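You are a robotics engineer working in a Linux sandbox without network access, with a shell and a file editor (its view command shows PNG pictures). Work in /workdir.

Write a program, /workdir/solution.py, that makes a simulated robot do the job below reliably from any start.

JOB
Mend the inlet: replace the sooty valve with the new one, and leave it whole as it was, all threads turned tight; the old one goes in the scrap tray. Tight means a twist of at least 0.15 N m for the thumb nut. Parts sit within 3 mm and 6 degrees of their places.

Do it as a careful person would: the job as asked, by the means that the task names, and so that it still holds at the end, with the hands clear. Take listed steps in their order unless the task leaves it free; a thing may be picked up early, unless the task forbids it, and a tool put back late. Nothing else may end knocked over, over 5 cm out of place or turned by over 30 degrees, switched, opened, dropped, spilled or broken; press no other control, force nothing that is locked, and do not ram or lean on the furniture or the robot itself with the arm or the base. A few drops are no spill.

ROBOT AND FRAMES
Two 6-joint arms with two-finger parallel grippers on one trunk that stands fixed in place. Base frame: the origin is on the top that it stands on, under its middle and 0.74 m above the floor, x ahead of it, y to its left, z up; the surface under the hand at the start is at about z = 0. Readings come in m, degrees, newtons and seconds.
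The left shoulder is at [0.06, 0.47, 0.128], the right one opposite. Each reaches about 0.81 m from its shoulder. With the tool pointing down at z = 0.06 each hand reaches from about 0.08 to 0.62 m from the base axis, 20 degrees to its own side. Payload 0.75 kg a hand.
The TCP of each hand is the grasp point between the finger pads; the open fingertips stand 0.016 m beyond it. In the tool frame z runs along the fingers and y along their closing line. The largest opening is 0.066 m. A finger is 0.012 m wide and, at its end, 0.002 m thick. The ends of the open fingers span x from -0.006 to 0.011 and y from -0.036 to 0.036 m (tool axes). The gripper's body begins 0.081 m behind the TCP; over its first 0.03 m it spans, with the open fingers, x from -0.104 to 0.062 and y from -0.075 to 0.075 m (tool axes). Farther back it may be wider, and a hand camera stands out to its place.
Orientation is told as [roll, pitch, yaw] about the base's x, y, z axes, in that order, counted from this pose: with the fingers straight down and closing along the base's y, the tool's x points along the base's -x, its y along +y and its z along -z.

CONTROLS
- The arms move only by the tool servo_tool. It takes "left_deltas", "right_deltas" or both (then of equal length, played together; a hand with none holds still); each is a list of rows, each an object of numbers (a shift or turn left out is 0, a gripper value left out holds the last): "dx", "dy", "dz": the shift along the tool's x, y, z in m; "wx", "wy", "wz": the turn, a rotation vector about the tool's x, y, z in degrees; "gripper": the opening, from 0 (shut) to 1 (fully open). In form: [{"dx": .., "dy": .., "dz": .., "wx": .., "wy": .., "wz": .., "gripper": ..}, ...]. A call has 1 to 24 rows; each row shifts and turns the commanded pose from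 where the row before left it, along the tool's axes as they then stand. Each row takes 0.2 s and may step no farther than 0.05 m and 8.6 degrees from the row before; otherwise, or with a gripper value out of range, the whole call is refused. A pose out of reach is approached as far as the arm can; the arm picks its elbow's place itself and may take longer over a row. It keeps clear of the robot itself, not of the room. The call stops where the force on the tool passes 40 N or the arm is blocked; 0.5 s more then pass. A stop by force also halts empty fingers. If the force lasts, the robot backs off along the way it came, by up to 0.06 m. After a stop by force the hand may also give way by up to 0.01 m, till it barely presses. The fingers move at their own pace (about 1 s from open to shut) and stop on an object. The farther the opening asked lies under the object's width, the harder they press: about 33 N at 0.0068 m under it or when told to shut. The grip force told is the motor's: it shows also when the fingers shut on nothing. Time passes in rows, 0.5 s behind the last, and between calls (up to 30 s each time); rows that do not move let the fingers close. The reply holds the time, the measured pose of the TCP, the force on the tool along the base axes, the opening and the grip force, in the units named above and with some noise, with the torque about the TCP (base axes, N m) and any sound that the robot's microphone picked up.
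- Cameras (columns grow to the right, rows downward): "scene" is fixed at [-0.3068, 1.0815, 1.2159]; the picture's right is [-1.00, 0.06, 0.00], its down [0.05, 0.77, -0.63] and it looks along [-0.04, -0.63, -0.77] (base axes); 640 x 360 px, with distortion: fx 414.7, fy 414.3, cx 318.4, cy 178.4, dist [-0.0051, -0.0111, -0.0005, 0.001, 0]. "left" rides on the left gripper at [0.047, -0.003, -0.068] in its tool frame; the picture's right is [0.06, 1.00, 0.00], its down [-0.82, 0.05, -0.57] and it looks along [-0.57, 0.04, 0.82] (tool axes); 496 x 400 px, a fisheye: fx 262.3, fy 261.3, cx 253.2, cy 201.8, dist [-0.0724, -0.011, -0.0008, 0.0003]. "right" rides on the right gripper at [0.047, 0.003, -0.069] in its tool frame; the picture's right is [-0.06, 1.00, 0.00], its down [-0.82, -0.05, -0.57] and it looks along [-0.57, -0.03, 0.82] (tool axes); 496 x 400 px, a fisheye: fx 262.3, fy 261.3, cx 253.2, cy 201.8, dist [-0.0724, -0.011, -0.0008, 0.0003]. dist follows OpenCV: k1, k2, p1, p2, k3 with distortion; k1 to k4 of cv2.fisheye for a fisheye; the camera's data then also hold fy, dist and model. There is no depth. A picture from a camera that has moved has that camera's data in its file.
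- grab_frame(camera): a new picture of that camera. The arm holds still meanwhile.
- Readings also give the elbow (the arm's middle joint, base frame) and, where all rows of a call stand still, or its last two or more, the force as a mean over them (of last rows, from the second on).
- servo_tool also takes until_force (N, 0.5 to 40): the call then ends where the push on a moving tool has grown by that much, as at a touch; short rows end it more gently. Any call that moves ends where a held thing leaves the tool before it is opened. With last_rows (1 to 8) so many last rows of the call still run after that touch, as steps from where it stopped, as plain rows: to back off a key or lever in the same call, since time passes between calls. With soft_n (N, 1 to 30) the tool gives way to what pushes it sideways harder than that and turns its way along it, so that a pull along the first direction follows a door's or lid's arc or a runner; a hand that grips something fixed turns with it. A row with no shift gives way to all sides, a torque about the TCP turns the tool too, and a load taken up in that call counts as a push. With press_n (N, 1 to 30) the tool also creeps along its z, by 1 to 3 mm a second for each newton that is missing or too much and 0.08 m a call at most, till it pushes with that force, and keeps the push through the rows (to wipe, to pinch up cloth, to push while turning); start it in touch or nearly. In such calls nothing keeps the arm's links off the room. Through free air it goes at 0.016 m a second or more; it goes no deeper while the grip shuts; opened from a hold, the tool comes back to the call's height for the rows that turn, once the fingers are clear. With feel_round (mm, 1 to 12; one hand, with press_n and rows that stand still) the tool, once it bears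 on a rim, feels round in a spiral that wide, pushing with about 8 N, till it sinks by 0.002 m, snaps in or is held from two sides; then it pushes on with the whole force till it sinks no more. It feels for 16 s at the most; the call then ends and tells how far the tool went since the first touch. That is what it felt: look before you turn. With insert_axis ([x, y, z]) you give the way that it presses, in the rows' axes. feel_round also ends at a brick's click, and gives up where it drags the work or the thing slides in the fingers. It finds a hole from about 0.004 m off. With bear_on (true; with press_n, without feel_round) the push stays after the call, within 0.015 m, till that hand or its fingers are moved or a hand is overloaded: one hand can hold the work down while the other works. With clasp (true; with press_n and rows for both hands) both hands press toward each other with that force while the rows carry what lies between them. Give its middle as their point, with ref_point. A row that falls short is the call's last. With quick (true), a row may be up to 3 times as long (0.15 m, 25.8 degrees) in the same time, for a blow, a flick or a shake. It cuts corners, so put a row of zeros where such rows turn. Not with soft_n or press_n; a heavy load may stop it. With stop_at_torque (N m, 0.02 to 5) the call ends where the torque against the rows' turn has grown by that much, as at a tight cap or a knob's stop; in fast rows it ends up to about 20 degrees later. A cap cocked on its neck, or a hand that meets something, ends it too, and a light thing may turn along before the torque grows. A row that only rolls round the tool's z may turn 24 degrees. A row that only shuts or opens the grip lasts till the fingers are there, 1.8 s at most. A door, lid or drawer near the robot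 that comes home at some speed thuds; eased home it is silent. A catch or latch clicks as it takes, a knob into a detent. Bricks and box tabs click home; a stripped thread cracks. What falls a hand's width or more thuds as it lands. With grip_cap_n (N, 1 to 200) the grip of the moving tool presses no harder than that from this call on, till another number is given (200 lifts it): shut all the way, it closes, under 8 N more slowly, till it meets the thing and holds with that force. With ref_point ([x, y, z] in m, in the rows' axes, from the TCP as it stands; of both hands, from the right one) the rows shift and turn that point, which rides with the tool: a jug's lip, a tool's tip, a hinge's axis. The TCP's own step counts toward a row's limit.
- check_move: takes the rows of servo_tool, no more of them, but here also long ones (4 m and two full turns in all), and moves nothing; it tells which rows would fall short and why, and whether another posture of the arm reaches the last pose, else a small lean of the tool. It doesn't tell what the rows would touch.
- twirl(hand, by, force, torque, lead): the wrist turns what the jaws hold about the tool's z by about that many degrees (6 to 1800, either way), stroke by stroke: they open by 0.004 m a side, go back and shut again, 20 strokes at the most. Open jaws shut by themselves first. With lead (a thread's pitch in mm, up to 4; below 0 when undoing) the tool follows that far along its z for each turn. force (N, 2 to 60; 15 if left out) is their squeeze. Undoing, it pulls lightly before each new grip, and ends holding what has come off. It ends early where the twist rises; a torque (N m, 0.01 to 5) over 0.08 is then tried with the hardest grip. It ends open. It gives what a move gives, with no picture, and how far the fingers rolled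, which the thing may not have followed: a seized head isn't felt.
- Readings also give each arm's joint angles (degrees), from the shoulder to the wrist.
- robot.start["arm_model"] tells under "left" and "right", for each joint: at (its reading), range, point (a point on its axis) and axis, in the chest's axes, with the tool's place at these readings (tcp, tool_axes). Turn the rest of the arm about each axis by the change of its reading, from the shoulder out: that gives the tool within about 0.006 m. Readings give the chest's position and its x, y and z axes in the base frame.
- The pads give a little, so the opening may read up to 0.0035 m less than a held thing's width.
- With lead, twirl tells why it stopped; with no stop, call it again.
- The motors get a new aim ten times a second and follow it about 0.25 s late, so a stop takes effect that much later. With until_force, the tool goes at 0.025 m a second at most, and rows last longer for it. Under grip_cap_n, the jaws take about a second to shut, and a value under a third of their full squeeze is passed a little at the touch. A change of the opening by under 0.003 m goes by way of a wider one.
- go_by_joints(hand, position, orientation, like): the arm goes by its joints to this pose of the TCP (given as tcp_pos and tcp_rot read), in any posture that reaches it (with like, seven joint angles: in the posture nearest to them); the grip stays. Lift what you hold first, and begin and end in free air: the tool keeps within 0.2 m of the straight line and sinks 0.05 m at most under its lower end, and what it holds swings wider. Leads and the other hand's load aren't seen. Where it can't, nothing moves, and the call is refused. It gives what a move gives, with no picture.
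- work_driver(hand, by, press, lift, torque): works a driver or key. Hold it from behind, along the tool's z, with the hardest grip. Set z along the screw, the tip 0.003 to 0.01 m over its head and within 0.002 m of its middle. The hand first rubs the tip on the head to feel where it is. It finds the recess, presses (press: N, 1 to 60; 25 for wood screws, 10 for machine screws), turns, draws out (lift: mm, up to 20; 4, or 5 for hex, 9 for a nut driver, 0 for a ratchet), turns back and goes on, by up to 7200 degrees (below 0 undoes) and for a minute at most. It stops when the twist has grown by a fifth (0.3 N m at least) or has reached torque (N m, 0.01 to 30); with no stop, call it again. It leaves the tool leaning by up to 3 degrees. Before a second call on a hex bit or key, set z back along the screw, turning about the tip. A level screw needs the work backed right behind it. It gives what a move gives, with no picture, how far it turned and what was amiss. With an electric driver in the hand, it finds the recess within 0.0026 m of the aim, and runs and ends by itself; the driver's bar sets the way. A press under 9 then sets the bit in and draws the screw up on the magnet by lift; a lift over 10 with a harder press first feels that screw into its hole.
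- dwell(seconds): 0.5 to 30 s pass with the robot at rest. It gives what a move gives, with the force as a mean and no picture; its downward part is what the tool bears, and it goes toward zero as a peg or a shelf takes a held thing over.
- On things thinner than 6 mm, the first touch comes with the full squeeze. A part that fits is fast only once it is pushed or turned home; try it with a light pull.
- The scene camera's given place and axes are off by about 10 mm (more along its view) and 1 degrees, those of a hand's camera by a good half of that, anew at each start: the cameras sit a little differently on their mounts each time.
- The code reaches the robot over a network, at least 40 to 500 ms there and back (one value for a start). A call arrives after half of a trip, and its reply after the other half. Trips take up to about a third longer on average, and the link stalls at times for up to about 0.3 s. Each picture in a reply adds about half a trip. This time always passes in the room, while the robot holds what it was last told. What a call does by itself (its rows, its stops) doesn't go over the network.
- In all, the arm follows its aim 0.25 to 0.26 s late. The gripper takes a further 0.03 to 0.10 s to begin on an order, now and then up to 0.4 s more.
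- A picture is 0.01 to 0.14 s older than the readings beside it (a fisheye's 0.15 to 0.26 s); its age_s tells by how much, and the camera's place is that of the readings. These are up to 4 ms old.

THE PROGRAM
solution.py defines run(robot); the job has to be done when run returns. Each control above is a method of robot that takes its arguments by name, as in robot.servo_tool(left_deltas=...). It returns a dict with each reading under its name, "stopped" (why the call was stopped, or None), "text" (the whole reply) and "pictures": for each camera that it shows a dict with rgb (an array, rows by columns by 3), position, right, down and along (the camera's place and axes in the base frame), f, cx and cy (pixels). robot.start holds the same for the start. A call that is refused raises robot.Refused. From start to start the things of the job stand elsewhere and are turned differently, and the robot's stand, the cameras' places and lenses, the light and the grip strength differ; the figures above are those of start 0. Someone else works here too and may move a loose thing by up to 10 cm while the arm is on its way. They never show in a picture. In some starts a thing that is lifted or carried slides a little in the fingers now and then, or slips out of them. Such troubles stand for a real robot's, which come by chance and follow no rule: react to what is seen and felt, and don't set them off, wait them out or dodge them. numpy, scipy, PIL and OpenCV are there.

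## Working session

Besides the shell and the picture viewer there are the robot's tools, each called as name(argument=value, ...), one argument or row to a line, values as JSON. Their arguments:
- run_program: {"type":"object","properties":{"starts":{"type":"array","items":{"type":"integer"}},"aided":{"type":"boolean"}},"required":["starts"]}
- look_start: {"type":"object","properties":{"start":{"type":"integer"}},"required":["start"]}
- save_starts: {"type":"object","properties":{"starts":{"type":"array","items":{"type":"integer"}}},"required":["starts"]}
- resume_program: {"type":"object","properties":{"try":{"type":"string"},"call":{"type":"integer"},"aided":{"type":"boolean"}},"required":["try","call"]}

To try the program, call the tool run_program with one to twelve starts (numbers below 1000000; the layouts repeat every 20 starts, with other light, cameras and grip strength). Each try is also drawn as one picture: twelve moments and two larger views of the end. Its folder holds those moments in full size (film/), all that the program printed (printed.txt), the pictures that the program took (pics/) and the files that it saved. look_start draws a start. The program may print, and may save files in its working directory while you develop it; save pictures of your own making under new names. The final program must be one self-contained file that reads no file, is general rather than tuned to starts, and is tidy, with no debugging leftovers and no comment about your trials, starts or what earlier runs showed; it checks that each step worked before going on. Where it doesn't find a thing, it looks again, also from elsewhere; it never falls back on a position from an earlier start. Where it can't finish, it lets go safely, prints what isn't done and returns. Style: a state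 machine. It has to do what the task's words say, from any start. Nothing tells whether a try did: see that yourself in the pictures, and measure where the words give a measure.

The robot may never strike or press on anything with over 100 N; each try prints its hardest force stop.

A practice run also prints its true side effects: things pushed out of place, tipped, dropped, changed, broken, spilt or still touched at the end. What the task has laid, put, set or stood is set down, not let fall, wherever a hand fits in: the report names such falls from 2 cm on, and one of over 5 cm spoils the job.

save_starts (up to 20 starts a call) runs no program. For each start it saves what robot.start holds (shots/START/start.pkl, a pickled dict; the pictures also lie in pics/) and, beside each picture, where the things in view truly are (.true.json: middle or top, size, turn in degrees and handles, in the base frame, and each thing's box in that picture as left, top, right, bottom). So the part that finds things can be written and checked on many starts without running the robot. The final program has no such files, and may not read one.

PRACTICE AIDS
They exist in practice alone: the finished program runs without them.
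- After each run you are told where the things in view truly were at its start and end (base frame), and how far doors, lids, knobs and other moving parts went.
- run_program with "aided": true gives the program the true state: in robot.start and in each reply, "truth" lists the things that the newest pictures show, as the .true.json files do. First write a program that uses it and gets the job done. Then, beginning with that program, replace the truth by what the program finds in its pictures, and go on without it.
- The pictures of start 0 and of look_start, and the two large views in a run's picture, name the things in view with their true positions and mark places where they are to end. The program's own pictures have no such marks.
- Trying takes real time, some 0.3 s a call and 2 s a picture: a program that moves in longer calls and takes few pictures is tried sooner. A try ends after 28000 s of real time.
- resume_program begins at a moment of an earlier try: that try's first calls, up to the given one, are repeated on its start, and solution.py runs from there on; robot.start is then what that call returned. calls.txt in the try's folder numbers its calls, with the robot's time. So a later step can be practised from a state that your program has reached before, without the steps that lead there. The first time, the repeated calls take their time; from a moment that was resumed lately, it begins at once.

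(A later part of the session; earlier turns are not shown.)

```bash
cd /workdir && cat src/40_vision.py src/45_search.py
```

```text
# ------------------------------------------------------------------ pictures

def shows(colour, rgb, slack=0.0):
    """Where the white-balanced pixels have the named colour; slack from 0 to 1 admits paler ones."""
    total = rgb.sum(-1)
    r, g, b = np.moveaxis(rgb, -1, 0) / (total + 15)
    if colour == "blue":
        return (b - r > 0.09 - 0.04 * slack) & (b - g > 0.035 - 0.02 * slack)
    if colour == "wood":
        return (r - b > 0.07) & (r - b < 0.24) & (r - g < 0.11) & (total > 90)
    if colour == "red":
        return r - g > 0.19 - 0.05 * slack
    if colour == "yellow":
        return (r - b > 0.24 - 0.04 * slack) & (r - g < 0.16) & (g - b > 0.165 - 0.03 * slack)
    if colour == "brass":
        return (r - b > 0.195 - 0.045 * slack) & (r - g < 0.18) & (g - b > 0.11 - 0.03 * slack)
    if colour == "grey":
        return (abs(r - b + 0.01) < 0.05 + 0.015 * slack) & (g - r < 0.028 + 0.008 * slack) & (total > 170 - 40 * slack)
    return (total < 190 + 40 * slack) & (abs(r - b - 0.02) < 0.08) & (g - r < 0.03 + 0.01 * slack)


class View:
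    """One picture with its lens."""

    def __init__(self, picture, gains=1.0):
        self.rgb = (picture["rgb"] * gains).astype(np.float32)
        self.focus = np.array([picture["f"], picture["fy"]])
        self.centre = np.array([picture["cx"], picture["cy"]])
        self.dist, self.fisheye = np.asarray(picture["dist"]), picture["model"] == "fisheye"
        axes = np.array([picture["right"], picture["down"], picture["along"]]).T
        self.given = pose(Rotation.from_matrix(axes).as_matrix(), picture["position"])

    def pixels(self, points):
        """Where points, given in the camera's frame, appear."""
        r = np.hypot(points[..., 0], points[..., 1]) + 1e-12
        t = np.minimum(np.arctan2(r, points[..., 2]), 1.5 if self.fisheye else 1.0)
        if self.fisheye:
            bent = t * np.polyval(np.r_[self.dist[::-1], 1], t * t)
        else:
            bent = np.tan(t) * np.polyval([self.dist[1], self.dist[0], 1], np.tan(t) ** 2)
        return points[..., :2] * (bent / r)[..., None] * self.focus + self.centre

    def ray(self, pixel):
        """The direction, in the camera's frame, in which a pixel looks."""
        t = np.linspace(0, 1.2 if self.fisheye else 0.95, 300)
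        radii = (self.pixels(np.c_[np.sin(t), 0 * t, np.cos(t)])[:, 0] - self.centre[0]) / self.focus[0]
        flat = (np.asarray(pixel) - self.centre) / self.focus
        t = np.interp(np.linalg.norm(flat), radii, t)
        return np.r_[unit(flat) * np.sin(t), np.cos(t)]

    def covers(self, pixels, border=4):
        rows, columns = self.rgb.shape[:2]
        inside = (pixels > border).all(-1) & (pixels < (columns - 1 - border, rows - 1 - border)).all(-1)
        return inside & (np.linalg.norm(pixels - self.centre, axis=-1) < 246 - border) if self.fisheye else inside

    def covered(self):
        rows, columns = self.rgb.shape[:2]
        return self.covers(np.stack(np.meshgrid(np.arange(columns), np.arange(rows)), -1))

    def colours(self, pixels):
        pixels = np.asarray(pixels, np.float32)
        return cv2.remap(self.rgb, pixels[..., 0], pixels[..., 1], cv2.INTER_LINEAR)

    def find_edges(self, T, points, tangents, out, inside, outside, reach):
        """Seeks each point of a line across it; gives the points found, their pixels and the normals there."""
        seen = apply(T, points)
        start = self.pixels(seen)
        along = unit(self.pixels(seen + 1e-4 * tangents @ T[:3, :3].T) - start)
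        across = np.c_[along[:, 1], -along[:, 0]]
        across *= np.sign(((self.pixels(seen + 1e-4 * out @ T[:3, :3].T) - start) * across).sum(1))[:, None]
        half, side = int(2 * reach), 6
        steps = np.arange(-half - side, half + side + 1) / 2
        line = start[:, None] + steps[None, :, None] * across[:, None]
        profile = sum(self.colours(line + k * along[:, None]) for k in (-1, 0, 1)) / 3
        i = np.arange(side, len(steps) - side)
        within, beyond = profile[:, i - side], profile[:, i + side]
        change = (profile[:, i + 1] + profile[:, i + 2] - profile[:, i - 1] - profile[:, i - 2]) / 2
        own, other = (within, beyond) if inside else (beyond, within)
        colour = inside or outside
        shade = (change * unit(own)).sum(-1)
        strength = np.sqrt(np.maximum((change ** 2).sum(-1) - (0.9 * shade ** 2 if colour != "dark" else 0), 0))
        fits = shows(colour, own, 1)
        if inside and outside:
            fits &= shows(outside, other, 1)
        elif colour == "dark":
            fits &= (shade > 0) & (other.sum(-1) > 1.25 * own.sum(-1))
        elif inside:
            fits &= shows("wood", other) if colour == "blue" else ~shows(colour, other)
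        else:
            fits &= ~shows(colour, other) | (other.sum(-1) < 0.6 * own.sum(-1))
        fits[:, 1:-1] &= (strength[:, 1:-1] >= strength[:, :-2]) & (strength[:, 1:-1] >= strength[:, 2:])
        fits[:, [0, -1]] = False
        score = np.where(fits & (strength > 4), strength * np.exp(-0.5 * (steps[i] / reach) ** 2), 0)
        found = np.flatnonzero(score.max(1) > 0)
        best = score[found].argmax(1)
        before, peak, after = (strength[found, best + k] for k in (-1, 0, 1))
        offset = steps[i][best] + 0.25 * (before - after) / np.minimum(before - 2 * peak + after, -1e-6)
        return points[found], start[found] + offset[:, None] * across[found], across[found]


class Fit:
    """The pose T of a model in a camera's frame, fitted to the edges in a picture.

    lines(eye) gives the model's visible lines. prior and covariance tell where the model is expected.
    info and pull are the picture's own evidence, as normal equations about T.
    """

    def __init__(self, view, lines, prior, covariance, reach, start=None):
        self.T = prior if start is None else start
        stiffness = np.linalg.inv(covariance)
        reaches = [reach * 0.6 ** k for k in range(8) if reach * 0.6 ** k > 3.5] + [3.5, 2.5]
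        for reach in reaches:
            self.match(view, lines(inverse(self.T)[:3, 3]), reach)
            for _ in range(3):
                self.weigh(view, max(0.7, reach / 2.5 - 0.3))
                self.T = self.T @ nudge(np.linalg.solve(
                    self.info + stiffness, self.pull - stiffness @ six(inverse(prior) @ self.T)))
        self.weigh(view, 0.7)
        self.good = int((abs(self.misses) < 1.0).sum())
        self.share = self.good / max(self.sought, 1)
        away = six(inverse(prior) @ self.T)
        self.surprise = away @ stiffness @ away
        self.score = (1 / (1 + (self.misses / 0.7) ** 2)).sum() - self.surprise / 2

    def match(self, view, lines, reach):
        found = [(np.zeros((0, 3)), np.zeros((0, 2)), np.zeros((0, 2)))]
        self.sought = 0
        for points, tangents, out, inside, outside in lines:
            keep = view.covers(view.pixels(apply(self.T, points)))
            self.sought += keep.sum()
            if keep.any():
                found.append(view.find_edges(self.T, points[keep], tangents[keep], out[keep], inside, outside, reach))
        self.points, self.targets, self.normals = (np.vstack(x) for x in zip(*found))

    def weigh(self, view, scale):
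        seen = apply(self.T, self.points)
        pixels = view.pixels(seen)
        slope = np.stack([((view.pixels(seen + 1e-5 * axis) - pixels) * self.normals).sum(1) / 1e-5
                          for axis in self.T[:3, :3].T], 1)
        rows = np.c_[slope, np.cross(self.points, slope)]
        self.misses = ((self.targets - pixels) * self.normals).sum(1)
        weights = 1 / (scale * (1 + (self.misses / scale) ** 2)) ** 2
        self.info = rows.T @ (weights[:, None] * rows)
        self.pull = rows.T @ (weights * self.misses)

    def evidence(self, about, floor):
        """Information and pull about another pose, blunted by the covariance floor."""
        blunt = np.linalg.inv(np.eye(6) + self.info @ floor)
        info = blunt @ self.info
        return info, info @ six(inverse(about) @ self.T) + blunt @ self.pull


def visible(things, blockers=(), step=0.02):
    """A function that gives the lines of things (shape, pose) that the others and the blockers leave in sight."""
    def lines(eye):
        for k, (shape, T) in enumerate(things):
            for points, tangents, out, inside, outside in shape.edges(apply(inverse(T), eye), step):
                points, seen = apply(T, points), np.ones(len(points), bool)
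                for other, place in [*things[:k], *things[k + 1:], *blockers]:
                    back = inverse(place)
                    seen &= ~other.hides(apply(back, eye), apply(back, points), 0.001)
                yield points[seen], tangents[seen] @ T[:3, :3].T, out[seen] @ T[:3, :3].T, inside, outside
    return lines


def finger_lines(width):
    lines = []
    for T, (a, b, out, n) in itertools.product(finger_poses(width), FINGER_LINES):
        side = T[:3, :3] @ np.subtract(b, a)
        lines.append((apply(T, np.linspace(a, b, n + 2)[1:-1]), np.tile(unit(side), (n, 1)),
                      np.tile(T[:3, :3] @ out, (n, 1)), "dark", None))
    return lambda eye: lines


def find_plate(view, camera, xs, ys, yaws):
    """The pose on the table at which a picture best shows a blue plate on wood, and how well."""
    cell, pad = 0.004, 0.1
    x, y = np.arange(xs[0] - pad, xs[1] + pad, cell), np.arange(ys[0] - pad, ys[1] + pad, cell)
    grid = np.stack(np.meshgrid(x, y, [PLATE_TOP], indexing="ij"), -1)[:, :, 0]
    pixels = view.pixels(apply(inverse(camera), grid))
    rgb, seen = view.colours(pixels), view.covers(pixels)
    blue, wood = ((shows(c, rgb) & seen).astype(np.float32) for c in ("blue", "wood"))
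    span = np.arange(-pad, pad + cell / 2, cell)
    best = (0.0, None)
    for yaw in yaws:
        local = abs(np.stack(np.meshgrid(span, span, indexing="ij"), -1) @ turn(Z, yaw)[:2, :2])
        plate = (local < PLATE).all(-1).astype(np.float32)
        rim = (local < (0.08, 0.088)).all(-1).astype(np.float32) - plate
        plate, rim = plate / plate.sum(), rim / rim.sum()
        score = np.minimum(cv2.filter2D(blue, -1, plate - rim), 0.6) + 0.5 * cv2.filter2D(wood, -1, rim - plate)
        score *= (cv2.filter2D(blue, -1, plate) > 0.1) & (cv2.filter2D(wood, -1, rim) > 0.2)
        i, j = np.unravel_index(score.argmax(), score.shape)
        if score[i, j] - 0.001 * abs(yaw) > best[0]:
            best = (score[i, j] - 0.001 * abs(yaw), shift(x[i], y[j], 0) @ turn(Z, yaw))
    return best


def blobs(view, colour, hidden):
    """Filled outlines of the patches of a colour, the largest first."""
    mask = (shows(colour, cv2.GaussianBlur(view.rgb, (0, 0), 0.8)) & ~hidden).astype(np.uint8)
    mask = cv2.morphologyEx(cv2.morphologyEx(mask, cv2.MORPH_CLOSE, np.ones((3, 3))), cv2.MORPH_OPEN, np.ones((3, 3)))
    outlines = sorted(cv2.findContours(mask, cv2.RETR_EXTERNAL, cv2.CHAIN_APPROX_SIMPLE)[0], key=cv2.contourArea)
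    return [cv2.drawContours(np.zeros_like(mask), [c], 0, 1, -1) for c in outlines[:-9:-1] if cv2.contourArea(c) > 60]


def silhouette(view, lumps, T):
    """The pixels that lumps at the pose T in the camera's frame cover."""
    mask = np.zeros(view.rgb.shape[:2], np.uint8)
    for lump in lumps:
        points = apply(T, lump.corners)
        if points[:, 2].min() > 0.005:
            cv2.fillConvexPoly(mask, cv2.convexHull(np.round(view.pixels(points) * 8).astype(np.int32)), 1, shift=3)
    return mask


def centroid(mask):
    m = cv2.moments(mask, True)
    return np.array([m["m10"], m["m01"]]) / max(m["m00"], 1)


def guesses(view, camera, part, blob, seen, ground):
    """Poses of a part at rest on ground(point), with how well each would explain a blob, the best first."""
    def beneath(pixel, z):
        ray = camera[:3, :3] @ view.ray(pixel)
        return camera[:3, 3] + ray * (z - camera[2, 3]) / min(ray[2], -0.05)

    lumps, back, middle = [lump for lump in part.shape.lumps if lump.colour == part.colour], inverse(camera), centroid(blob)
    height, found = ground(beneath(middle, 0.03)), []
    spot = beneath(middle, height + 0.018)
    for R, yaw in itertools.product(part.lying, range(0, 360, 15)):
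        if yaw * len(part.twins) >= 360 and abs(R[2, 2]) > 0.999:
            continue
        T = part.resting(turn(Z, yaw) @ R, spot, height)
        z = apply(T, lumps[0].middle)[2]
        mask = silhouette(view, lumps, back @ T) & seen
        if 0.3 < mask.sum() / blob.sum() < 3:
            T = shift(beneath(middle, z) - beneath(centroid(mask), z)) @ T
            mask = silhouette(view, lumps, back @ T) & seen
            found.append(((mask & blob).sum() / (mask | blob).sum(), T))
    return sorted(found, key=lambda guess: -guess[0])
```

```bash
cd /workdir && cat src/50_arm.py
```

```text
# ------------------------------------------------------------------ the arms

UPPER_ARM, FOREARM, HAND_LENGTH, ELBOW_SET = 0.30594, 0.3, 0.2, np.radians(11.31)
JOINT_LOW, JOINT_HIGH = np.radians([[-170, -100, 24, -170, 8, -170], [170, 67, 170, 170, 123, 170]])
FRICTION_BAND = np.radians([0.12, 0.62, 0.25, 0.15, 0.2, 0.15])
FULL_OPENING = 0.066


def about(axis, a):
    c, s = np.cos(a), np.sin(a)
    return np.array([[c, -s, 0], [s, c, 0], [0, 0, 1]] if axis is Z else [[c, 0, s], [0, 1, 0], [-s, 0, c]])


class Linkage:
    """Waist, shoulder, elbow and a three-axis wrist, in the base frame."""

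    def __init__(self, shoulder):
        self.shoulder = shoulder

    def links(self, q):
        """The tool's pose, the elbow, the wrist and the joints' axes."""
        waist = about(Z, q[0])
        forearm = waist @ about(Y, q[1] + q[2])
        rolled = forearm @ about(Z, q[3])
        R = rolled @ about(Y, q[4]) @ about(Z, q[5])
        elbow = self.shoulder + UPPER_ARM * waist @ about(Y, q[1] + ELBOW_SET)[:, 2]
        wrist = elbow + FOREARM * forearm[:, 2]
        axes = np.array([Z, waist[:, 1], waist[:, 1], forearm[:, 2], rolled[:, 1], R[:, 2]])
        return pose(R, wrist + HAND_LENGTH * R[:, 2]), elbow, wrist, axes

    def tool(self, q):
        return self.links(q)[0]

    def weights(self, q):
        """Roughly the moments of the arm's weight at its joints, in N m."""
        T, elbow, wrist, axes = self.links(q)
        places, loads = np.array([elbow, wrist, apply(T, -0.11 * Z)]), np.array([9.0, 6.0, 8.0])
        pivots = [self.shoulder, self.shoulder, elbow, wrist, wrist, wrist]
        borne = loads * (np.arange(3) >= np.array([0, 0, 1, 2, 2, 2])[:, None])
        return (axes * np.cross(borne @ places - borne.sum(1)[:, None] * pivots, -Z)).sum(1)

    def joints(self, T):
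        """The joint angles for a tool pose; out of reach, the arm points at it."""
        x, y, z = T[:3, 3] - HAND_LENGTH * T[:3, 2] - self.shoulder
        span = x * x + y * y + z * z
        bend = np.arccos(np.clip((span - UPPER_ARM ** 2 - FOREARM ** 2) / (2 * UPPER_ARM * FOREARM), -1, 1))
        upper = np.arctan2(np.hypot(x, y), z) - np.arctan2(FOREARM * np.sin(bend), UPPER_ARM + FOREARM * np.cos(bend))
        M = (about(Z, np.arctan2(y, x)) @ about(Y, upper + bend)).T @ T[:3, :3]
        return np.array([np.arctan2(y, x), upper - ELBOW_SET, bend + ELBOW_SET, np.arctan2(M[1, 2], M[0, 2]),
                         np.arccos(np.clip(M[2, 2], -1, 1)), np.arctan2(M[2, 1], -M[2, 0])])


def within_limits(q, margin=0.0):
    return bool(((q > JOINT_LOW + np.radians(margin)) & (q < JOINT_HIGH - np.radians(margin))).all())


class Belief:
    """A Kalman filter over all that the pictures tell of the arms and the housing."""

    def __init__(self):
        self.x, self.cov = np.zeros(0), np.zeros((0, 0))

    def add(self, deviations):
        """New states, which start at zero; gives their slice."""
        self.x, self.cov = np.r_[self.x, np.zeros(len(deviations))], block_diag(self.cov, np.diag(deviations) ** 2)
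        return slice(len(self.x) - len(deviations), len(self.x))

    def loosen(self, states, deviations):
        self.cov[states, states] += np.diag(deviations) ** 2

    def slope(self, function):
        back = inverse(function(self.x))
        return np.array([six(back @ function(self.x + 1e-5 * e)) for e in np.eye(len(self.x))]).T / 1e-5

    def doubt(self, function):
        """The covariance of the pose that function(state) predicts."""
        H = self.slope(function)
        return H @ self.cov @ H.T

    def learn(self, function, fit, floor):
        """Takes in a fit of the pose that function(state) predicts."""
        before = self.x
        for _ in range(3):
            H = self.slope(function)
            info, pull = fit.evidence(function(self.x), floor)
            cov = np.linalg.solve(np.eye(len(H.T)) + self.cov @ H.T @ info @ H, self.cov)
            self.x = before + cov @ H.T @ (pull + info @ H @ (self.x - before))
        self.cov = (cov + cov.T) / 2


class Housing:
    """The housing stands loose on the board, so that it may slide and turn."""

    def __init__(self, belief):
        self.belief, self.slide = belief, belief.add(np.zeros(3))

    def at(self, x):
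        return nudge(np.insert(x[self.slide], 2, np.zeros(3)))

    @property
    def pose(self):
        return self.at(self.belief.x)

    def unsettle(self, metres):
        self.belief.loosen(self.slide, [metres, metres, 9 * metres])


class Calibration:
    """Where hand and camera truly are on the bench for given joint readings.

    Its states: the bench's pose, the joints' offsets, their give under the arm's weight, the camera's seat.
    """

    def __init__(self, belief, linkage, side):
        self.belief, self.linkage, self.bench = belief, linkage, np.eye(4)
        axes = np.array([[0.0595 * side, 0.998, 0], [-0.817, 0.049 * side, -0.5745], [-0.5742, 0.034 * side, 0.818]])
        self.mount = pose(Rotation.from_matrix(axes.T).as_matrix(), (0.047, -0.003 * side, -0.069))
        self.stand = belief.add(np.r_[0.02, 0.02, 0.003, np.radians([0.2, 0.2, 4])])
        self.offsets = belief.add(np.radians([0.7, 0.7, 0.7, 1, 1, 1]))
        self.give = belief.add(np.radians([0, 0.15, 0.3, 1.5, 1.5, 0]))
        self.askew = belief.add(np.r_[0.003, 0.003, 0.006, np.radians([0.4, 0.4, 0.4])])

    def bent(self, q, x):
        return x[self.offsets] + x[self.give] * self.linkage.weights(q)

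    def base(self, x):
        """The robot's base frame on the bench."""
        return inverse(self.bench @ nudge(x[self.stand]))

    def tool(self, q, x):
        return self.base(x) @ self.linkage.tool(q + self.bent(q, x))

    def seat(self, x):
        """The camera's pose in the tool frame."""
        return self.mount @ nudge(x[self.askew])

    def joints(self, T, x):
        """The readings at which the tool truly has the pose T."""
        q = true = self.linkage.joints(inverse(self.base(x)) @ T)
        for _ in range(2):
            q = true - self.bent(q, x)
        return q

    def loosen(self, travel):
        """What the model leaves out grows with the way that the joints have gone."""
        self.belief.loosen(self.offsets, np.sqrt(np.minimum(abs(travel), 1.0)) * np.radians(0.3))


class Arm:
    """One arm, moved to true poses on the bench.

    Friction holds each joint within a band round its aim, so the aim leads the joint by half that band.
    """

    def __init__(self, robot, name, belief):
        self.robot, self.name, self.side, self.belief = robot, name, 1 if name == "left" else -1, belief
        self.linkage = Linkage(np.add(robot.start["arm_model"][name]["point"][1], robot.start["chest position"]))
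        self.calibration = Calibration(belief, self.linkage, self.side)
        self.gains, self.load = 1.0, None
        self.q = self.readings(robot.start)
        self.hear(robot.start)
        self.aim = self.q.copy()

    def readings(self, reply):
        R = Rotation.from_euler("xyz", reply[self.name + "_tcp_rot"], degrees=True).as_matrix() @ DOWN
        return self.linkage.joints(pose(R, reply[self.name + "_tcp_pos"]))

    def hear(self, reply):
        before, self.q = self.q, self.readings(reply)
        self.calibration.loosen(self.q - before)
        self.width, self.squeeze = reply[self.name + "_grip_width"], reply[self.name + "_grasp_force"]
        self.stopped, self.twist = reply["stopped"], reply[self.name + "_moment"][2]
        return reply

    @property
    def pose(self):
        return self.tool(self.q)

    @property
    def camera(self):
        return self.pose @ self.calibration.seat(self.belief.x)

    @property
    def base(self):
        return self.calibration.base(self.belief.x)

    def tool(self, q):
        return self.calibration.tool(q, self.belief.x)

    def joints(self, T):
        return self.calibration.joints(T, self.belief.x)

    def servo(self, rows, **options):
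        for i in range(0, len(rows), 24):
            self.hear(self.robot.servo_tool(**{self.name + "_deltas": rows[i:i + 24]}, **options))
            if self.stopped:
                self.aim = self.q
                return False
        return True

    def rows_to(self, aim):
        rows, before = [], self.linkage.tool(self.aim)
        for T in between(before, self.linkage.tool(aim), 0.048, 8.3):
            x, before = six(inverse(before) @ T), T
            rows.append(dict(zip(("dx", "dy", "dz", "wx", "wy", "wz"), np.r_[x[:3], np.degrees(x[3:])].tolist())))
        self.aim = aim
        return rows

    def follow(self, path, touching=False, opening=None):
        """Takes the joints along a path of readings; False if the arm was stopped."""
        start, at, rows, lead = self.q, self.q, [], np.zeros(6)
        for q in path:
            going = abs(q - at) > np.radians(0.04)
            lead, at = np.where(going, np.sign(q - at), lead), np.where(going, q, at)
            rows += self.rows_to(at + lead * FRICTION_BAND)
        rows += [{}] + self.rows_to(at)
        if opening is not None:
            rows[0]["gripper"] = min(opening / FULL_OPENING, 1.0)
        if not self.servo(rows):
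            return False
        if not touching:
            trust = 0.8 if abs(at - start).max() > np.radians(8) else 0.45
            self.aim = self.aim + trust * abs(lead) * (self.q - self.aim)
        return True

    def line(self, goal, step=0.02, start=None):
        """Readings along the straight way to goal, slower toward its end."""
        start = self.pose if start is None else start
        way = between(start, goal, step, 250 * step)
        way[-1:] = between(([start] + way)[-2], goal, step / 2.5, 100 * step)
        return [self.joints(T) for T in way]

    def settle(self, goal, within=0.0008, point=np.zeros(3), tries=4):
        """Creeps up on goal until a point of the tool lies over its place."""
        for _ in range(tries):
            miss = apply(self.pose, point) - apply(goal, point)
            if np.linalg.norm(miss * (1, 1, 0.5)) < within and distance(self.pose, goal)[1] < 0.7:
                return
            self.follow(self.line(goal, 0.01))

    def roll(self, to, step=22, **options):
        """Turns the last joint alone to an angle in degrees."""
        by = to - np.degrees(self.aim[5])
        n = int(np.ceil(abs(by) / step))
        self.aim = np.r_[self.aim[:5], np.radians(to)]
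        return self.servo([{"wz": by / n} for _ in range(n)] + [{}, {}], **options)

    def grip(self, opening, force=200):
        return self.servo([{"gripper": min(opening / FULL_OPENING, 1.0)}, {}, {}], grip_cap_n=force)

    def picture(self):
        return View(self.robot.grab_frame(camera=self.name)["pictures"][self.name], self.gains)

    def measure_mount(self, view):
        """Finds the camera's seat, and its white balance, from the fingers that it sees."""
        def fingers(x):
            return inverse(self.calibration.seat(x))
        prior, doubt = fingers(self.belief.x), self.belief.doubt(fingers) * 4
        fit = max((Fit(view, finger_lines(self.width), prior, doubt, 30, shift(0, 0, z) @ prior)
                   for z in (0, -0.006, 0.006, -0.012, 0.012)), key=lambda fit: fit.score)
        if fit.good < 50:
            return False
        self.belief.learn(fingers, fit, spread(0.0002, 0.1))
        mask = sum(silhouette(view, FINGER.lumps[:1], fit.T @ F) for F in finger_poses(self.width))
        black = view.rgb[(cv2.erode(mask, np.ones((9, 9))) > 0) & view.covered() & (view.rgb.sum(-1) < 220)].mean(0)
        self.gains = self.gains * black.mean() / black
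        return True
```

```bash
cd /workdir && cat src/60_bench.py src/65_plans.py
```

```text
# ------------------------------------------------------------------ seeing and moving on the bench

class Trouble(Exception):
    """A step did not work."""


class Bench:
    """What is known of the bench and the parts, and how the arms look at it and move over it."""

    def __init__(self, robot):
        self.belief = Belief()
        self.housing = Housing(self.belief)
        self.arms = [Arm(robot, name, self.belief) for name in ("left", "right")]
        valve_lies = [turned(-Z, Y, roll) for roll in (0, 25, 51, 80, 110, 145, 180)] + [(0, 0.59, -0.81)]
        manifold_lies = [-Z, -X, (0.38, 0, 0.92), (0.75, 0, 0.66)] + [
            (x, side * y, z) for side in (1, -1) for x, y, z in ((-0.68, 0.73, 0), (0.12, 0.5, 0.86))]
        self.old = Part("sooty valve", SOOTY_VALVE, "dark", VALVE_GRASPS, 2, valve_lies)
        self.new = Part("new valve", NEW_VALVE, "red", VALVE_GRASPS, 2, valve_lies)
        self.manifold = Part("manifold", MANIFOLD, "grey", MANIFOLD_GRASPS, 1, manifold_lies)
        self.nuts = [Part("thumb nut", NUT, "brass", NUT_GRASPS, 12, [-Z, Z, (0.98, 0, -0.2)]) for _ in NUT_SEATS]
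        self.tray = Part("scrap tray", SCRAP_TRAY, "yellow", [], 2, [-Z], spread((0.004, 0.004, 0.001), (1, 1, 5)))
        self.parts = [self.old, self.manifold, *self.nuts, self.tray, self.new]
        for part, seat in zip(self.parts, [VALVE_SEAT, MANIFOLD_SEAT, *NUT_SEATS]):
            part.put(self.housing, seat)

    def seated(self, part):
        return part.carrier is self.housing and not part.lost

    def placed(self, but=()):
        return [(part.shape, part.place) for part in self.parts if part not in but and not part.lost]

    def in_tray(self, p):
        return not self.tray.lost and bool((abs(apply(inverse(self.tray.place), p)[:2]) < TRAY).all())

    def ground(self, p):
        """The height of what a loose thing lies on at p."""
        if self.in_tray(p):
            return self.tray.place[2, 3] + TRAY_FLOOR
        if (abs(apply(inverse(self.housing.pose), p)[:2]) < PLATE).all():
            return PLATE_TOP
        return BOARD_TOP if (abs(p[:2]) < BOARD).all() else 0.0

    # ---- seeing

    def blockers(self, arm, but):
        """What may hide something from the arm's camera."""
        other = self.arms[arm is self.arms[0]]
        return hand_shapes(arm.pose, arm.width)[1:] + hand_shapes(other.pose, other.width) + self.placed(but)

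    def look(self, arm, view=None):
        """Takes a picture and corrects the belief by what it shows of the housing."""
        view, calibration, back = view or arm.picture(), arm.calibration, inverse(self.housing.pose)

        def housing(x):
            return inverse(calibration.tool(arm.q, x) @ calibration.seat(x)) @ self.housing.at(x)

        seated = [part for part in self.parts if self.seated(part)]
        lines = visible([(HOUSING, np.eye(4))] + [(part.shape, part.offset) for part in seated],
                        [(shape, back @ T) for shape, T in self.blockers(arm, seated)])
        floor = around(0.1 * Z, spread(0.00025, 0.12))
        prior, doubt = housing(self.belief.x), self.belief.doubt(housing) + 9 * floor
        best = None
        for slid in (0, 0.004, 0.012):
            wider = doubt + np.diag([slid, slid, 0, 0, 0, 9 * slid]) ** 2
            metres = np.sqrt(np.diag(around(-0.1 * Z, wider))[:3].max())
            fit = Fit(view, lines, prior, wider, np.clip(800 * metres / np.linalg.norm(apply(prior, 0.12 * Z)), 6, 30))
            if not best or (fit.share > 0.55 and fit.score > best[0].score + 8):
                best = fit, slid
            if fit.sought < 60 or (fit.share > 0.55 and fit.surprise < 16):
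                break
        fit, slid = best
        view.anchored = fit.good > 9 + 0.42 * fit.sought
        if view.anchored:
            self.housing.unsettle(slid)
            self.belief.learn(housing, fit, floor)
        return view

    def find_housing(self, arm, first):
        """Finds the housing in a picture from above, wherever it stands."""
        view = arm.picture()
        if first or not self.look(arm, view).anchored:
            x, y = self.housing.pose[:2, 3]
            score, T = find_plate(view, arm.camera, (x - 0.13, x + 0.13), (y - 0.13, y + 0.13), range(-32, 33, 4))
            if score > 0.4 and first:
                arm.calibration.bench = arm.calibration.bench @ T
            elif score > 0.4:
                self.belief.x[self.housing.slide] = six(T)[[0, 1, 5]]
                self.housing.unsettle(0.005)
            if not self.look(arm, view).anchored:
                raise Trouble("the housing is not seen")

    def fit_part(self, arm, view, part, T, doubt, reach):
        """Fits a part, expected at T, to a picture."""
        others = [(shape, inverse(T) @ place) for shape, place in [(HOUSING, self.housing.pose)] + self.blockers(arm, [part])]
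        fit = Fit(view, visible([(part.shape, np.eye(4))], others), inverse(arm.camera) @ T, doubt, reach)
        fit.place, fit.sound = arm.camera @ fit.T, fit.good >= 20 and fit.share > 0.55
        return fit

    def locate(self, arm, view, part):
        """Finds a part that lies on the bench, where it was or anywhere else in the picture."""
        fits = [] if part.lost else [self.fit_part(arm, view, part, part.place, part.doubt, 14)]
        if not fits or not fits[0].sound or fits[0].share < 0.75:
            hidden = ~view.covered()
            for shape, T in [(HOUSING, self.housing.pose)] + self.blockers(arm, [part]):
                lumps = [lump for lump in shape.lumps if lump.colour != "blue" and (lump.colour != "yellow" or part in self.nuts)]
                hidden |= silhouette(view, lumps, inverse(arm.camera) @ T) > 0
            for blob in blobs(view, part.colour, hidden):
                for overlap, T in guesses(view, arm.camera, part, blob, (~hidden).astype(np.uint8), self.ground)[:6]:
                    if overlap > 0.5 and LEAFLET.clearance(T[None, :3, 3]) > 0:
                        fits.append(self.fit_part(arm, view, part, T, part.doubt * 4, 10))
        fits = [fit for fit in fits if fit.sound]
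        if fits:
            part.put(Table, part.nearest_twin(max(fits, key=lambda fit: fit.score * fit.share).place, part.place))
        return bool(fits)

    def seats(self, part):
        """The seats on the housing that are open to a part."""
        if part in self.nuts:
            taken = [nut.offset for nut in self.nuts if nut is not part and self.seated(nut)]
            return [seat for seat in NUT_SEATS if self.seated(self.manifold) and all(distance(seat, T)[0] > STUD_Y for T in taken)]
        filled = any(self.seated(valve) for valve in (self.old, self.new) if valve is not part)
        return [MANIFOLD_SEAT] * filled if part is self.manifold else [VALVE_SEAT] * (not filled and part is not self.tray)

    def find_on_housing(self, arm, view, part):
        """Finds a part on its seat, or hanging on the studs above it."""
        def best(tries):
            fits = [(self.fit_part(arm, view, part, self.housing.pose @ raised(seat, height) @ tilt, part.doubt / 4, 10), seat)
                    for height, tilt in tries for seat in self.seats(part)]
            return max((found for found in fits if found[0].sound), key=lambda found: found[0].score, default=(None, None))

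        fit, seat = best([(THREAD * (part in self.nuts), np.eye(4))])
        if not fit or fit.share < 0.75:
            fit, seat = best(itertools.product((0, 0.008, 0.016, 0.024), [turn(axis, a) for axis, a in ((X, 0), (X, 14), (X, -14), (Y, 18), (Y, -18))]))
        if not fit:
            return False
        away = inverse(self.housing.pose @ seat) @ fit.place
        if np.linalg.norm(away[:2, 3]) < 0.0025 and angle(away[:3, 2], Z) < 4 and away[2, 3] < (0.009 if part in self.nuts else 0.0025):
            part.put(self.housing, self.housing.pose @ raised(seat, away[2, 3] * (part in self.nuts)))
        else:
            part.put(Table, fit.place)
        return True

    def measure_hold(self, arm, view):
        """Measures how the held part sits in the fingers."""
        part, fits = arm.load, []
        in_tool = spread((0.002, 0.0006, 0.003), (1.5, 6, 1.5))
        A = adjoint(inverse(part.offset))
        for slid in (0, -12, 12, -25, 25):
            fits.append(self.fit_part(arm, view, part, arm.pose @ turn(Y, slid) @ part.offset, A @ in_tool @ A.T, 12))
            if fits[0].share > 0.7 and fits[0].surprise < 12:
                break
        fit = max(fits, key=lambda fit: fit.score)
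        if fit.sound:
            part.put(arm, fit.place)
        return fit.sound

    # ---- moving

    def obstacles(self, arm, but=(), hands=True):
        """Shapes with the motions that take the bench's points into their frames."""
        other = self.arms[arm is self.arms[0]]
        things = [(shape, np.eye(4)) for shape in (GROUND, POSTS, LEAFLET)] + [(HOUSING, self.housing.pose), (MAST, arm.base)]
        things += self.placed([arm.load, *but]) + (hand_shapes(other.pose, other.width) if hands else [])
        return [(shape, inverse(T)) for shape, T in things]

    def room(self, obstacles, tool, opening, load=None):
        """The least distance from the obstacles that the hand, and what it holds, has at a pose."""
        points = [HAND_SKIN] + [apply(F, FINGER_SKIN) for F in finger_poses(opening)]
        points = apply(tool, np.vstack(points + ([apply(load.offset, load.skin)] if load else [])))
        return min(shape.clearance(apply(back, points), 0.02) for shape, back in obstacles)

    def reachable(self, arm, T):
        """T, drawn toward the shoulder if it is out of reach."""
        inward = unit((apply(arm.base, arm.linkage.shoulder) - T[:3, 3]) * (1, 1, 0))
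        for back in np.arange(0, 0.15, 0.004):
            q = arm.joints(shift(back * inward) @ T)
            if q[2] > JOINT_LOW[2] + np.radians(3) and q[4] < JOINT_HIGH[4] - np.radians(0.5):
                return shift(back * inward) @ T
        return T

    def route(self, arm, goal, opening):
        """The readings along the lowest clear way to goal, or None."""
        obstacles, width = self.obstacles(arm), max(arm.width, opening or 0)
        ends = [arm.pose, goal]
        at_ends = [self.room(obstacles, T, width, arm.load) for T in ends]

        def clear(q):
            T = arm.tool(q)
            need = min([0.012] + [room - 0.001 + 0.2 * np.linalg.norm((T - end)[:2, 3]) for end, room in zip(ends, at_ends)])
            return self.room(obstacles, T, width, arm.load) > need

        for height in (0, 0.09, 0.13, 0.17, 0.2, 0.23, 0.27):
            a, b = (self.reachable(arm, raised(T, height - T[2, 3])) if T[2, 3] < height - 0.003 else T for T in ends)
            up, down = arm.line(a) if a is not ends[0] else [], arm.line(goal, start=b) if b is not goal else []
            first, last = arm.joints(a), arm.joints(b)
            n = int(max(distance(a, b)[0] / 0.025, np.degrees(abs(last - first).max()) / 5)) + 2
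            path = up + [first + (last - first) * (1 - np.cos(np.pi * k / n)) / 2 for k in range(1, n + 1)] + down
            if all(within_limits(q, -2) for q in path) and all(map(clear, path)):
                return path
        return None

    def move(self, arm, path, **options):
        if not arm.follow(path, **options):
            raise Trouble(f"the {arm.name} arm was stopped: {arm.stopped}")

    def travel(self, arm, goal, opening=None):
        """Goes to goal by a clear way; if need be, by way of its resting place."""
        path = self.route(arm, goal, opening)
        if not path and distance(arm.pose, self.home(arm))[0] > 0.03 and distance(goal, self.home(arm))[0] > 0.03:
            self.travel(arm, self.home(arm))
            path = self.route(arm, goal, opening)
        if not path:
            raise Trouble(f"the {arm.name} arm finds no clear way")
        self.move(arm, path, opening=opening)

    def home(self, arm):
        return arm.base @ downward((0.22, 0.42 * arm.side, 0.28))

    def take_turn(self, arm):
        """Sends the other arm out of the way."""
        for other in self.arms:
            if other is not arm and distance(other.pose, self.home(other))[0] > 0.05:
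                self.travel(other, self.home(other))
# ------------------------------------------------------------------ choosing hands, grasps and places

class Planner(Bench):
    """Weighs the ways of taking a part from where it is to where it is wanted."""

    def ease(self, arm, T, lift=0.0):
        """The cost of working at the tool pose T, and up to lift above it; infinite if the arm cannot."""
        q = arm.joints(T)
        if not (within_limits(q, 1) and (not lift or within_limits(arm.joints(raised(T, lift))))):
            return np.inf
        q = np.degrees(q)
        return (max(0, 60 - q[2]) / 12 + max(0, abs(q[5]) - 110) / 30 + abs(q[5]) / 400
                + max(0, 35 - q[4]) / 10 + max(0, abs(q[3]) - 70) / 40)

    def crowding(self, obstacles, T, opening):
        """The cost of the lack of room round a hand that comes to T along its fingers."""
        room = min(self.room(obstacles, T @ shift(0, 0, -back), opening) for back in (0, 0.02))
        return max(0, 0.006 - room) * 400 if room > 0.001 else np.inf

    def options(self, part, grasps, places, lift, picking=False):
        """For each arm and grasp that can work at one of the places (cost, pose): the least cost and that pose."""
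        found = {}
        for arm in self.arms:
            obstacles = self.obstacles(arm, [part], hands=False)
            for grasp in grasps:
                best = (np.inf, None)
                poses = [(cost + more, T @ skew) for cost, T in places for more, skew in grasp.skews[:None if picking else 1]]
                for cost, T in sorted(((cost + self.ease(arm, T @ grasp.T, lift), T) for cost, T in poses
                                       if (T @ grasp.T)[2, 2] < -0.35), key=lambda option: option[0]):
                    if cost < best[0]:
                        best = min(best, (cost + self.crowding(obstacles, T @ grasp.T, grasp.opening), T), key=lambda option: option[0])
                if best[0] < np.inf:
                    found[arm, grasp] = best
        return found

    def plan(self, part, places, lift, seating):
        """The best way to take a part to one of the places: the holds (arm, grasp, pose of the part) and that place.

        A part that lies so that no fitting grasp can take it is passed from one hand to the other in the air.
        """
        fitting = [grasp for grasp in part.grasps if grasp.fitting]
        targets = self.options(part, fitting if seating or self.seated(part) else part.grasps, [(cost, T @ twin) for cost, T in places for twin in part.twins[::1 + len(part.twins) // 4]], lift)
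        sources = self.options(part, fitting if self.seated(part) else part.grasps, [(0, part.place)],
                               0.03 if self.seated(part) and part not in self.nuts else 0.012, picking=True)
        direct = [(key[1].cost + sources[key][0] + targets[key][0], key) for key in sources if key in targets]
        if direct:
            key = min(direct, key=lambda option: option[0])[1]
            return [(*key, sources[key][1])], targets[key][1]
        pairs = sorted(((sources[a][0] + a[1].cost + targets[b][0] + b[1].cost, a, b) for a in sources for b in targets
                        if a[0] is not b[0]), key=lambda option: option[0])
        ways = []
        for cost, (giver, first), (taker, second) in pairs:
            giving = [(shape, inverse(T)) for shape, T in hand_shapes(first.T, first.opening)]
            cost += self.crowding(giving, second.T, second.opening)
            if cost < np.inf:
                more, T = self.meeting(part, giver, first, taker, second)
                ways.append((cost + more, [(giver, first, sources[giver, first][1]), (taker, second, T)], targets[taker, second][1]))
                if len(ways) >= 6 and min(way[0] for way in ways) < np.inf or len(ways) >= 20:
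                    break
        ways = [way for way in ways if way[0] < np.inf]
        if not ways:
            raise Trouble(f"no hand can take the {part.name} as it lies")
        return min(ways, key=lambda way: way[0])[1:]

    def meeting(self, part, giver, first, taker, second):
        """The best pose in the air for passing a part from one grasp to another, and its cost."""
        level = aligning(first.T[:3, 2] - second.T[:3, 2], taker.side * Y) @ shift(-second.contact)
        turns = [turn(Z, yaw) @ turn(X, pitch) @ turn(Y, roll) @ level
                 for yaw in (-30, 0, 30) for pitch in (-20, 0, 20) for roll in range(0, 360, 30)]
        turns = [R for R in turns if max((R @ grasp.T)[2, 2] for grasp in (first, second)) < 0.1]
        poses = []
        for R, p in itertools.product(turns, itertools.product((-0.1, -0.02), (-0.12, 0, 0.12, 0.2), (0.13, 0.18, 0.24))):
            T = shift(p) @ R
            cost = 15 * p[2] + (self.ground(np.array(p)) > BOARD_TOP) + self.ease(giver, T @ first.T)
            if cost < np.inf:
                poses.append((cost + self.ease(taker, T @ second.T) + self.ease(taker, T @ second.T @ shift(0, 0, -0.04)) / 4, T))
        obstacles = self.obstacles(giver, [part], hands=False)
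        for cost, T in sorted(poses, key=lambda option: option[0]):
            if cost < np.inf and all(self.room(obstacles, T @ grasp.T @ shift(0, 0, -back), grasp.opening) > 0.015
                                     for grasp in (first, second) for back in (0, 0.04)):
                return cost, T
        return np.inf, None

    def parking(self, part):
        """Free places on the mat, with their costs."""
        places = []
        for x, y in [*itertools.product((-0.165, -0.22), np.arange(-0.28, 0.29, 0.04)), *itertools.product((-0.08, 0), (-0.33, 0.33))]:
            T = part.resting(np.eye(4), (x, y), 0)
            others = [(other, other.shape.clearance(apply(inverse(other.place) @ T, part.skin), 0.15))
                      for other in self.parts if other is not part and not other.lost and other.carrier is Table]
            from_mast = np.linalg.norm((T - self.arms[0].base)[:2, 3])
            if from_mast > 0.15 and all(room > (0.012 if other is self.tray else 0.045) for other, room in others):
                near = sum(max(0, 0.15 - room) for other, room in others if other is self.new)
                over_tray = np.mean([self.in_tray(p) for p in np.linspace(part.place[:3, 3], T[:3, 3], 10)])
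                places.append((4 * np.hypot(x, y) + 15 * near + 3 * over_tray + 15 * max(0, 0.2 - from_mast), T))
        return places
```

```bash
cd /workdir && cat src/70_hands.py src/75_nuts.py
```

```text
# ------------------------------------------------------------------ handling the parts

class Hands(Planner):
    """Picking parts up, passing them on, setting them down and putting them over the studs."""

    def approach(self, part, places, lift, seating=False):
        """Plans the way of a part, looks at it closely and brings the open fingers round it."""
        for _ in range(4):
            holds, place = self.plan(part, places, lift, seating)
            arm, grasp, T = holds[0]
            entry = inverse(part.place) @ T @ grasp.T
            self.take_turn(arm)
            self.travel(arm, self.reachable(arm, part.place @ entry @ shift(0, 0, -0.04)), grasp.opening)
            view = self.look(arm)
            if not (view.anchored if self.seated(part) else self.locate(arm, view, part)):
                part.lost = not self.seated(part)
                raise Trouble(f"the {part.name} is not where it was")
            goal = part.place @ entry
            if (np.less(distance(goal, T @ grasp.T), (0.012, 15)).all() and self.ease(arm, goal) < np.inf
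                    and self.crowding(self.obstacles(arm, [part]), goal, grasp.opening) < np.inf):
                self.move(arm, arm.line(self.reachable(arm, goal @ shift(0, 0, -0.022))))
                self.move(arm, arm.line(goal, 0.008))
                arm.settle(goal, 0.001)
                return holds, place
        raise Trouble(f"the {part.name} keeps out of reach")

    def close(self, arm, part, grasp):
        arm.grip(0, 15)
        note('close', arm.width, grasp.width)
        if not -0.004 < arm.width - grasp.width < (0.003 if grasp.fitting else 0.015):
            arm.grip(grasp.opening)
            raise Trouble(f"the fingers did not close on the {part.name} as they should")
        arm.grip(0, 35)
        self.hold(arm, part, grasp)

    def hold(self, arm, part, grasp):
        """Notes that the fingers have centred and squared a part between them."""
        held = inverse(arm.pose) @ part.place
        square = aligning(held[:3, :3] @ grasp.T[:3, 1], Y) @ pose(held[:3, :3])
        part.put(arm, arm.pose @ shift(apply(held, grasp.contact) * (1, 0, 1)) @ square @ shift(-grasp.contact))
        part.grasp, arm.load = grasp, part

    def check_hold(self, arm):
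        """Looks at the held part, to see that it is still there and how it sits."""
        part, view = arm.load, self.look(arm)
        seen = self.measure_hold(arm, view)
        note('hold', arm.width, mm(six(part.offset @ part.grasp.T)))
        if abs(arm.width - part.grasp.width + 0.0005) > 0.0045 or (part.grasp.fitting and not seen):
            raise Trouble(f"the {part.name} has slipped")
        return view

    def lift(self, arm, height):
        self.move(arm, arm.line(self.reachable(arm, raised(arm.pose, min(height, 0.03))), 0.006))
        if height > 0.03:
            self.move(arm, arm.line(self.reachable(arm, raised(arm.pose, height - 0.03))))
        self.check_hold(arm)

    def fetch(self, part, places, lift, seating=False):
        """Takes a part up in a grasp that serves one of the places; gives the arm and that place."""
        holds, place = self.approach(part, places, lift, seating)
        arm, grasp, _ = holds[0]
        clear = 0.04 if self.seated(part) else 0.025
        self.close(arm, part, grasp)
        self.lift(arm, clear)
        for taker, grasp, T in holds[1:]:
            self.pass_on(arm, taker, grasp, T)
            arm = taker
        return arm, place

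    def pass_on(self, giver, taker, grasp, T):
        """Hands the held part over at the pose T."""
        part = giver.load
        self.travel(giver, self.tool_for(part, T))
        self.travel(taker, part.place @ grasp.T @ shift(0, 0, -0.045), grasp.opening)
        for back in (0.025, 0):
            fit = self.fit_part(taker, self.look(taker), part, part.place, around(grasp.contact, spread(0.005, 6)), 24)
            if not fit.sound:
                raise Trouble(f"the {part.name} is not seen in the other hand")
            part.put(giver, fit.place)
            self.move(taker, taker.line(part.place @ grasp.T @ shift(0, 0, -back), 0.008))
        taker.settle(part.place @ grasp.T, 0.001)
        opening = part.grasp.width + 0.012
        self.close(taker, part, grasp)
        self.withdraw(giver, opening)
        self.take_turn(taker)
        self.check_hold(taker)

    def tool_for(self, part, T):
        return T @ inverse(part.offset)

    def hover(self, arm, place, height):
        """Brings the held part over its place and measures it there."""
        self.travel(arm, self.reachable(arm, self.tool_for(arm.load, raised(place, height))))
        return self.check_hold(arm)

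    def touch_down(self, arm, goal, beyond):
        """Lowers the hand to goal and on, by beyond at the most, till something bears it."""
        self.move(arm, arm.line(raised(goal, 0.002), 0.006), touching=True)
        for depth in np.arange(0.001, beyond, 0.002):
            self.move(arm, arm.line(raised(goal, -depth), 0.003), touching=True)
            if (arm.pose - goal)[2, 3] + depth > 0.0025:
                return True
        return False

    def withdraw(self, arm, opening):
        arm.grip(opening)
        arm.load = None
        arm.aim = arm.q + np.clip(arm.aim - arm.q, -FRICTION_BAND, FRICTION_BAND)
        self.move(arm, arm.line(self.reachable(arm, arm.pose @ shift(0, 0, -0.04)), 0.008))

    def release(self, arm, carrier, place):
        part = arm.load
        part.put(carrier, place)
        self.withdraw(arm, min(arm.width + 0.011, part.grasp.opening))

    def set_down(self, arm, place):
        part = arm.load
        self.hover(arm, place, 0.02)
        goal = self.tool_for(part, place)
        self.move(arm, arm.line(raised(goal, 0.008), 0.008))
        arm.settle(raised(goal, 0.008), 0.0015)
        self.touch_down(arm, goal, 0.02)
        note('set down', part.name, mm(gap(part.place, place)))
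        self.release(arm, Table, part.place)
        if not self.locate(arm, self.look(arm), part):
            part.lost = True
            raise Trouble(f"the {part.name} is not seen where it was set down")
        note('lies', part.name, mm(gap(part.place, place)))

    def put_over_studs(self, arm, seat):
        """Puts the held part over the studs, in line with its seat on the housing."""
        part, tips = arm.load, STUD_TOP - seat[2, 3]

        def goal(height, aside=(0, 0)):
            return shift(*aside, 0) @ self.tool_for(part, self.housing.pose @ raised(seat, height))

        if part is self.new:
            self.travel(arm, self.reachable(arm, raised(goal(tips), 0.03) @ shift(-0.05, 0, 0)))
            self.look(arm)
        self.hover(arm, self.housing.pose @ seat, tips + 0.012)
        for aside in [(0, 0), (0, 0), *ring(0.001, n=5)]:
            self.move(arm, arm.line(goal(tips + 0.003), 0.004))
            self.check_hold(arm)
            arm.settle(goal(tips + 0.002, aside), 0.0005, part.offset[:3, 3], 6)
            note('over', mm(gap(part.place, self.housing.pose @ raised(seat, tips))))
            self.move(arm, arm.line(goal(tips - 0.0055, aside), 0.002), touching=True)
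            self.housing.unsettle(0.0005)
            self.check_hold(arm)
            note('seen', mm(gap(part.place, self.housing.pose @ raised(seat, tips))))
            if part.place[2, 3] < STUD_TOP - 0.002:
                return
        raise Trouble(f"the {part.name} does not go over the studs")

    def seat_flange(self, part, seat):
        """Fetches a valve or the manifold and slides it down the studs to its seat."""
        arm, place = self.fetch(part, [(0, self.housing.pose @ seat)], 0.035, seating=True)
        seat = part.nearest_twin(seat, inverse(self.housing.pose) @ place)
        self.put_over_studs(arm, seat)
        self.touch_down(arm, self.tool_for(part, self.housing.pose @ seat), 0.008)
        note('home', mm(gap(part.place, self.housing.pose @ seat)))
        self.housing.unsettle(0.0005)
        self.release(arm, Table, part.place)
        if not self.find_on_housing(arm, self.look(arm), part) or not self.seated(part):
            raise Trouble(f"the {part.name} is not down on its seat")

    def put_away(self, arm):
        """Sets down what a hand holds in whatever way it can."""
        part, obstacles = arm.load, self.obstacles(arm)
        places = [(cost + 0.5 * k + self.ease(arm, self.tool_for(part, T), 0.02), T) for cost, spot in self.parking(part)
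                  for k, R in enumerate(part.lying) for yaw in range(0, 360, 45)
                  for T in [part.resting(turn(Z, yaw) @ R, spot[:2, 3], 0)] if self.tool_for(part, T)[2, 2] < -0.5]
        for cost, T in sorted(places, key=lambda option: option[0]):
            if cost < np.inf and self.crowding(obstacles, self.tool_for(part, T), arm.width + 0.011) < np.inf:
                return self.set_down(arm, T)
        raise Trouble(f"there is no place for the {part.name}")
# ------------------------------------------------------------------ turning the nuts

SWING = 150             # the wrist rolls from this many degrees on one side to as many on the other
STROKE = SWING / 180 * 0.001
TIGHT = 0.27            # N m, well over the 0.15 asked for


class Fitter(Hands):
    """Turning a nut that stands on a stud, stroke by stroke."""

    def height(self, nut):
        return nut.offset[2, 3] - NUT_SEATS[0][2, 3]

    def gauge(self, arm, nut):
        """Measures how high a nut stands on its stud."""
        fit = self.fit_part(arm, self.look(arm), nut, nut.place, spread((0.0004, 0.0004, 0.003), 0.5), 8)
        if fit.good < 20 or fit.share < 0.45:
            nut.lost = True
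            raise Trouble("a thumb nut is not seen on its stud")
        nut.offset = raised(nut.offset, (fit.place - nut.place)[2, 3])
        note('gauge', round(1000 * self.height(nut), 1))

    def on_stud(self, arm, nut, grasp):
        """The nut's pose on its stud, turned like the hand."""
        like = arm.pose @ inverse(grasp.T)
        return shift(nut.place[:3, 3]) @ aligning(like[:3, 2], Z) @ pose(like[:3, :3])

    def regrip(self, arm, nut, grasp, roll, gauge, force=30):
        """Lets go of the nut, rolls the wrist back and grips it anew."""
        arm.grip(0.03)
        if not arm.roll(roll):
            raise Trouble(f"the {arm.name} hand cannot turn freely")
        self.housing.unsettle(0.0003)
        if gauge:
            self.gauge(arm, nut)
        arm.settle(self.on_stud(arm, nut, grasp) @ grasp.T, 0.0012)
        arm.grip(0, force)
        note('grip', arm.width, mm(gap(arm.pose, self.on_stud(arm, nut, grasp) @ grasp.T))[:3], arm.twist)
        if abs(arm.width - grasp.width + 0.001) > 0.004:
            raise Trouble("the fingers missed a thumb nut")

    def comes_off(self, arm, nut, grasp):
        """Pulls lightly at the gripped nut: takes it if it comes, and eases off if it holds."""
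        before, place = arm.pose, self.on_stud(arm, nut, grasp)
        self.move(arm, arm.line(raised(before, 0.005), 0.003), touching=True)
        self.housing.unsettle(0.001)
        note('pull', mm(gap(arm.pose, before))[:3], arm.width, arm.twist)
        if (arm.pose - before)[2, 3] < 0.0025:
            arm.servo(arm.rows_to(arm.joints(before)))
            return False
        nut.put(arm, arm.pose @ inverse(before) @ place)
        self.hold(arm, nut, grasp)
        return True

    def take_off(self, nut):
        [(arm, grasp, _)], place = self.approach(nut, self.parking(nut), 0.02)
        for stroke in range(16):
            self.regrip(arm, nut, grasp, SWING, gauge=stroke % 3 == 0)
            arm.roll(-SWING)
            nut.offset = raised(nut.offset, STROKE)
            if (self.height(nut) > THREAD + STROKE / 2 or stroke > 8) and self.comes_off(arm, nut, grasp):
                self.lift(arm, 0.015)
                return self.set_down(arm, place)
        raise Trouble("a thumb nut does not come off")

    def turn_on(self, arm, nut):
        """One stroke clockwise, bearing down lightly; False if the nut came to a stop."""
        for to in (0, SWING):
            if not arm.roll(to, 8, stop_at_torque=0.12):
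                return False
            nut.offset = raised(nut.offset, -STROKE / 2)
        return arm.twist < 0.12

    def put_on(self, nut):
        """Puts a nut on a free stud and gives it a first turn."""
        arm, place = self.fetch(nut, [(0, self.housing.pose @ seat) for seat in self.seats(nut)], 0.03, seating=True)
        seat = min(self.seats(nut), key=lambda seat: distance(self.housing.pose @ seat, place)[0])
        seat = min((seat @ turn(Z, yaw) for yaw in range(0, 360, 5)),
                   key=lambda T: abs(np.degrees(arm.joints(self.tool_for(nut, self.housing.pose @ T))[5]) + SWING))
        self.put_over_studs(arm, seat)
        true_in_hand = np.linalg.norm(nut.offset[:2, 3]) < 0.0025 and angle(nut.offset[:3, 2], -Z) < 4
        nut.put(self.housing, self.housing.pose @ raised(seat, nut.place[2, 3] - seat[2, 3]))
        arm.load = None
        note('true', true_in_hand, self.height(nut))
        if true_in_hand:
            self.turn_on(arm, nut)
        self.withdraw(arm, 0.03)

    def wring(self, arm):
        """Turns a seated nut on, a little at a time, till the twist is enough."""
        for _ in range(12):
            arm.roll(np.degrees(arm.aim[5]) + 3)
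            note('wring', np.degrees([arm.aim[5], arm.q[5]]).round(1), arm.twist, arm.width)
            if arm.twist >= TIGHT or arm.aim[5] > JOINT_HIGH[5]:
                break
        return arm.twist >= TIGHT

    def run_down(self, nut):
        """Turns a nut down its stud and tight."""
        [(arm, grasp, _)], _ = self.approach(nut, [(0, nut.place)], 0)
        stops = 0
        for stroke in range(14):
            self.regrip(arm, nut, grasp, -SWING + 17 * stops, gauge=stroke % 3 == 0 or stops, force=30 + 5 * stops)
            self.move(arm, arm.line(raised(arm.pose, -0.002), 0.003), touching=True)
            if self.turn_on(arm, nut):
                continue
            stops += 1
            if self.height(nut) < 0.002 and self.wring(arm):
                arm.roll(np.degrees(arm.q[5]))
                self.withdraw(arm, 0.03)
                self.housing.unsettle(0.001)
                self.gauge(arm, nut)
                return self.height(nut) < 0.0015
            if stops == 4:
                break
        self.withdraw(arm, 0.03)
        return False
```

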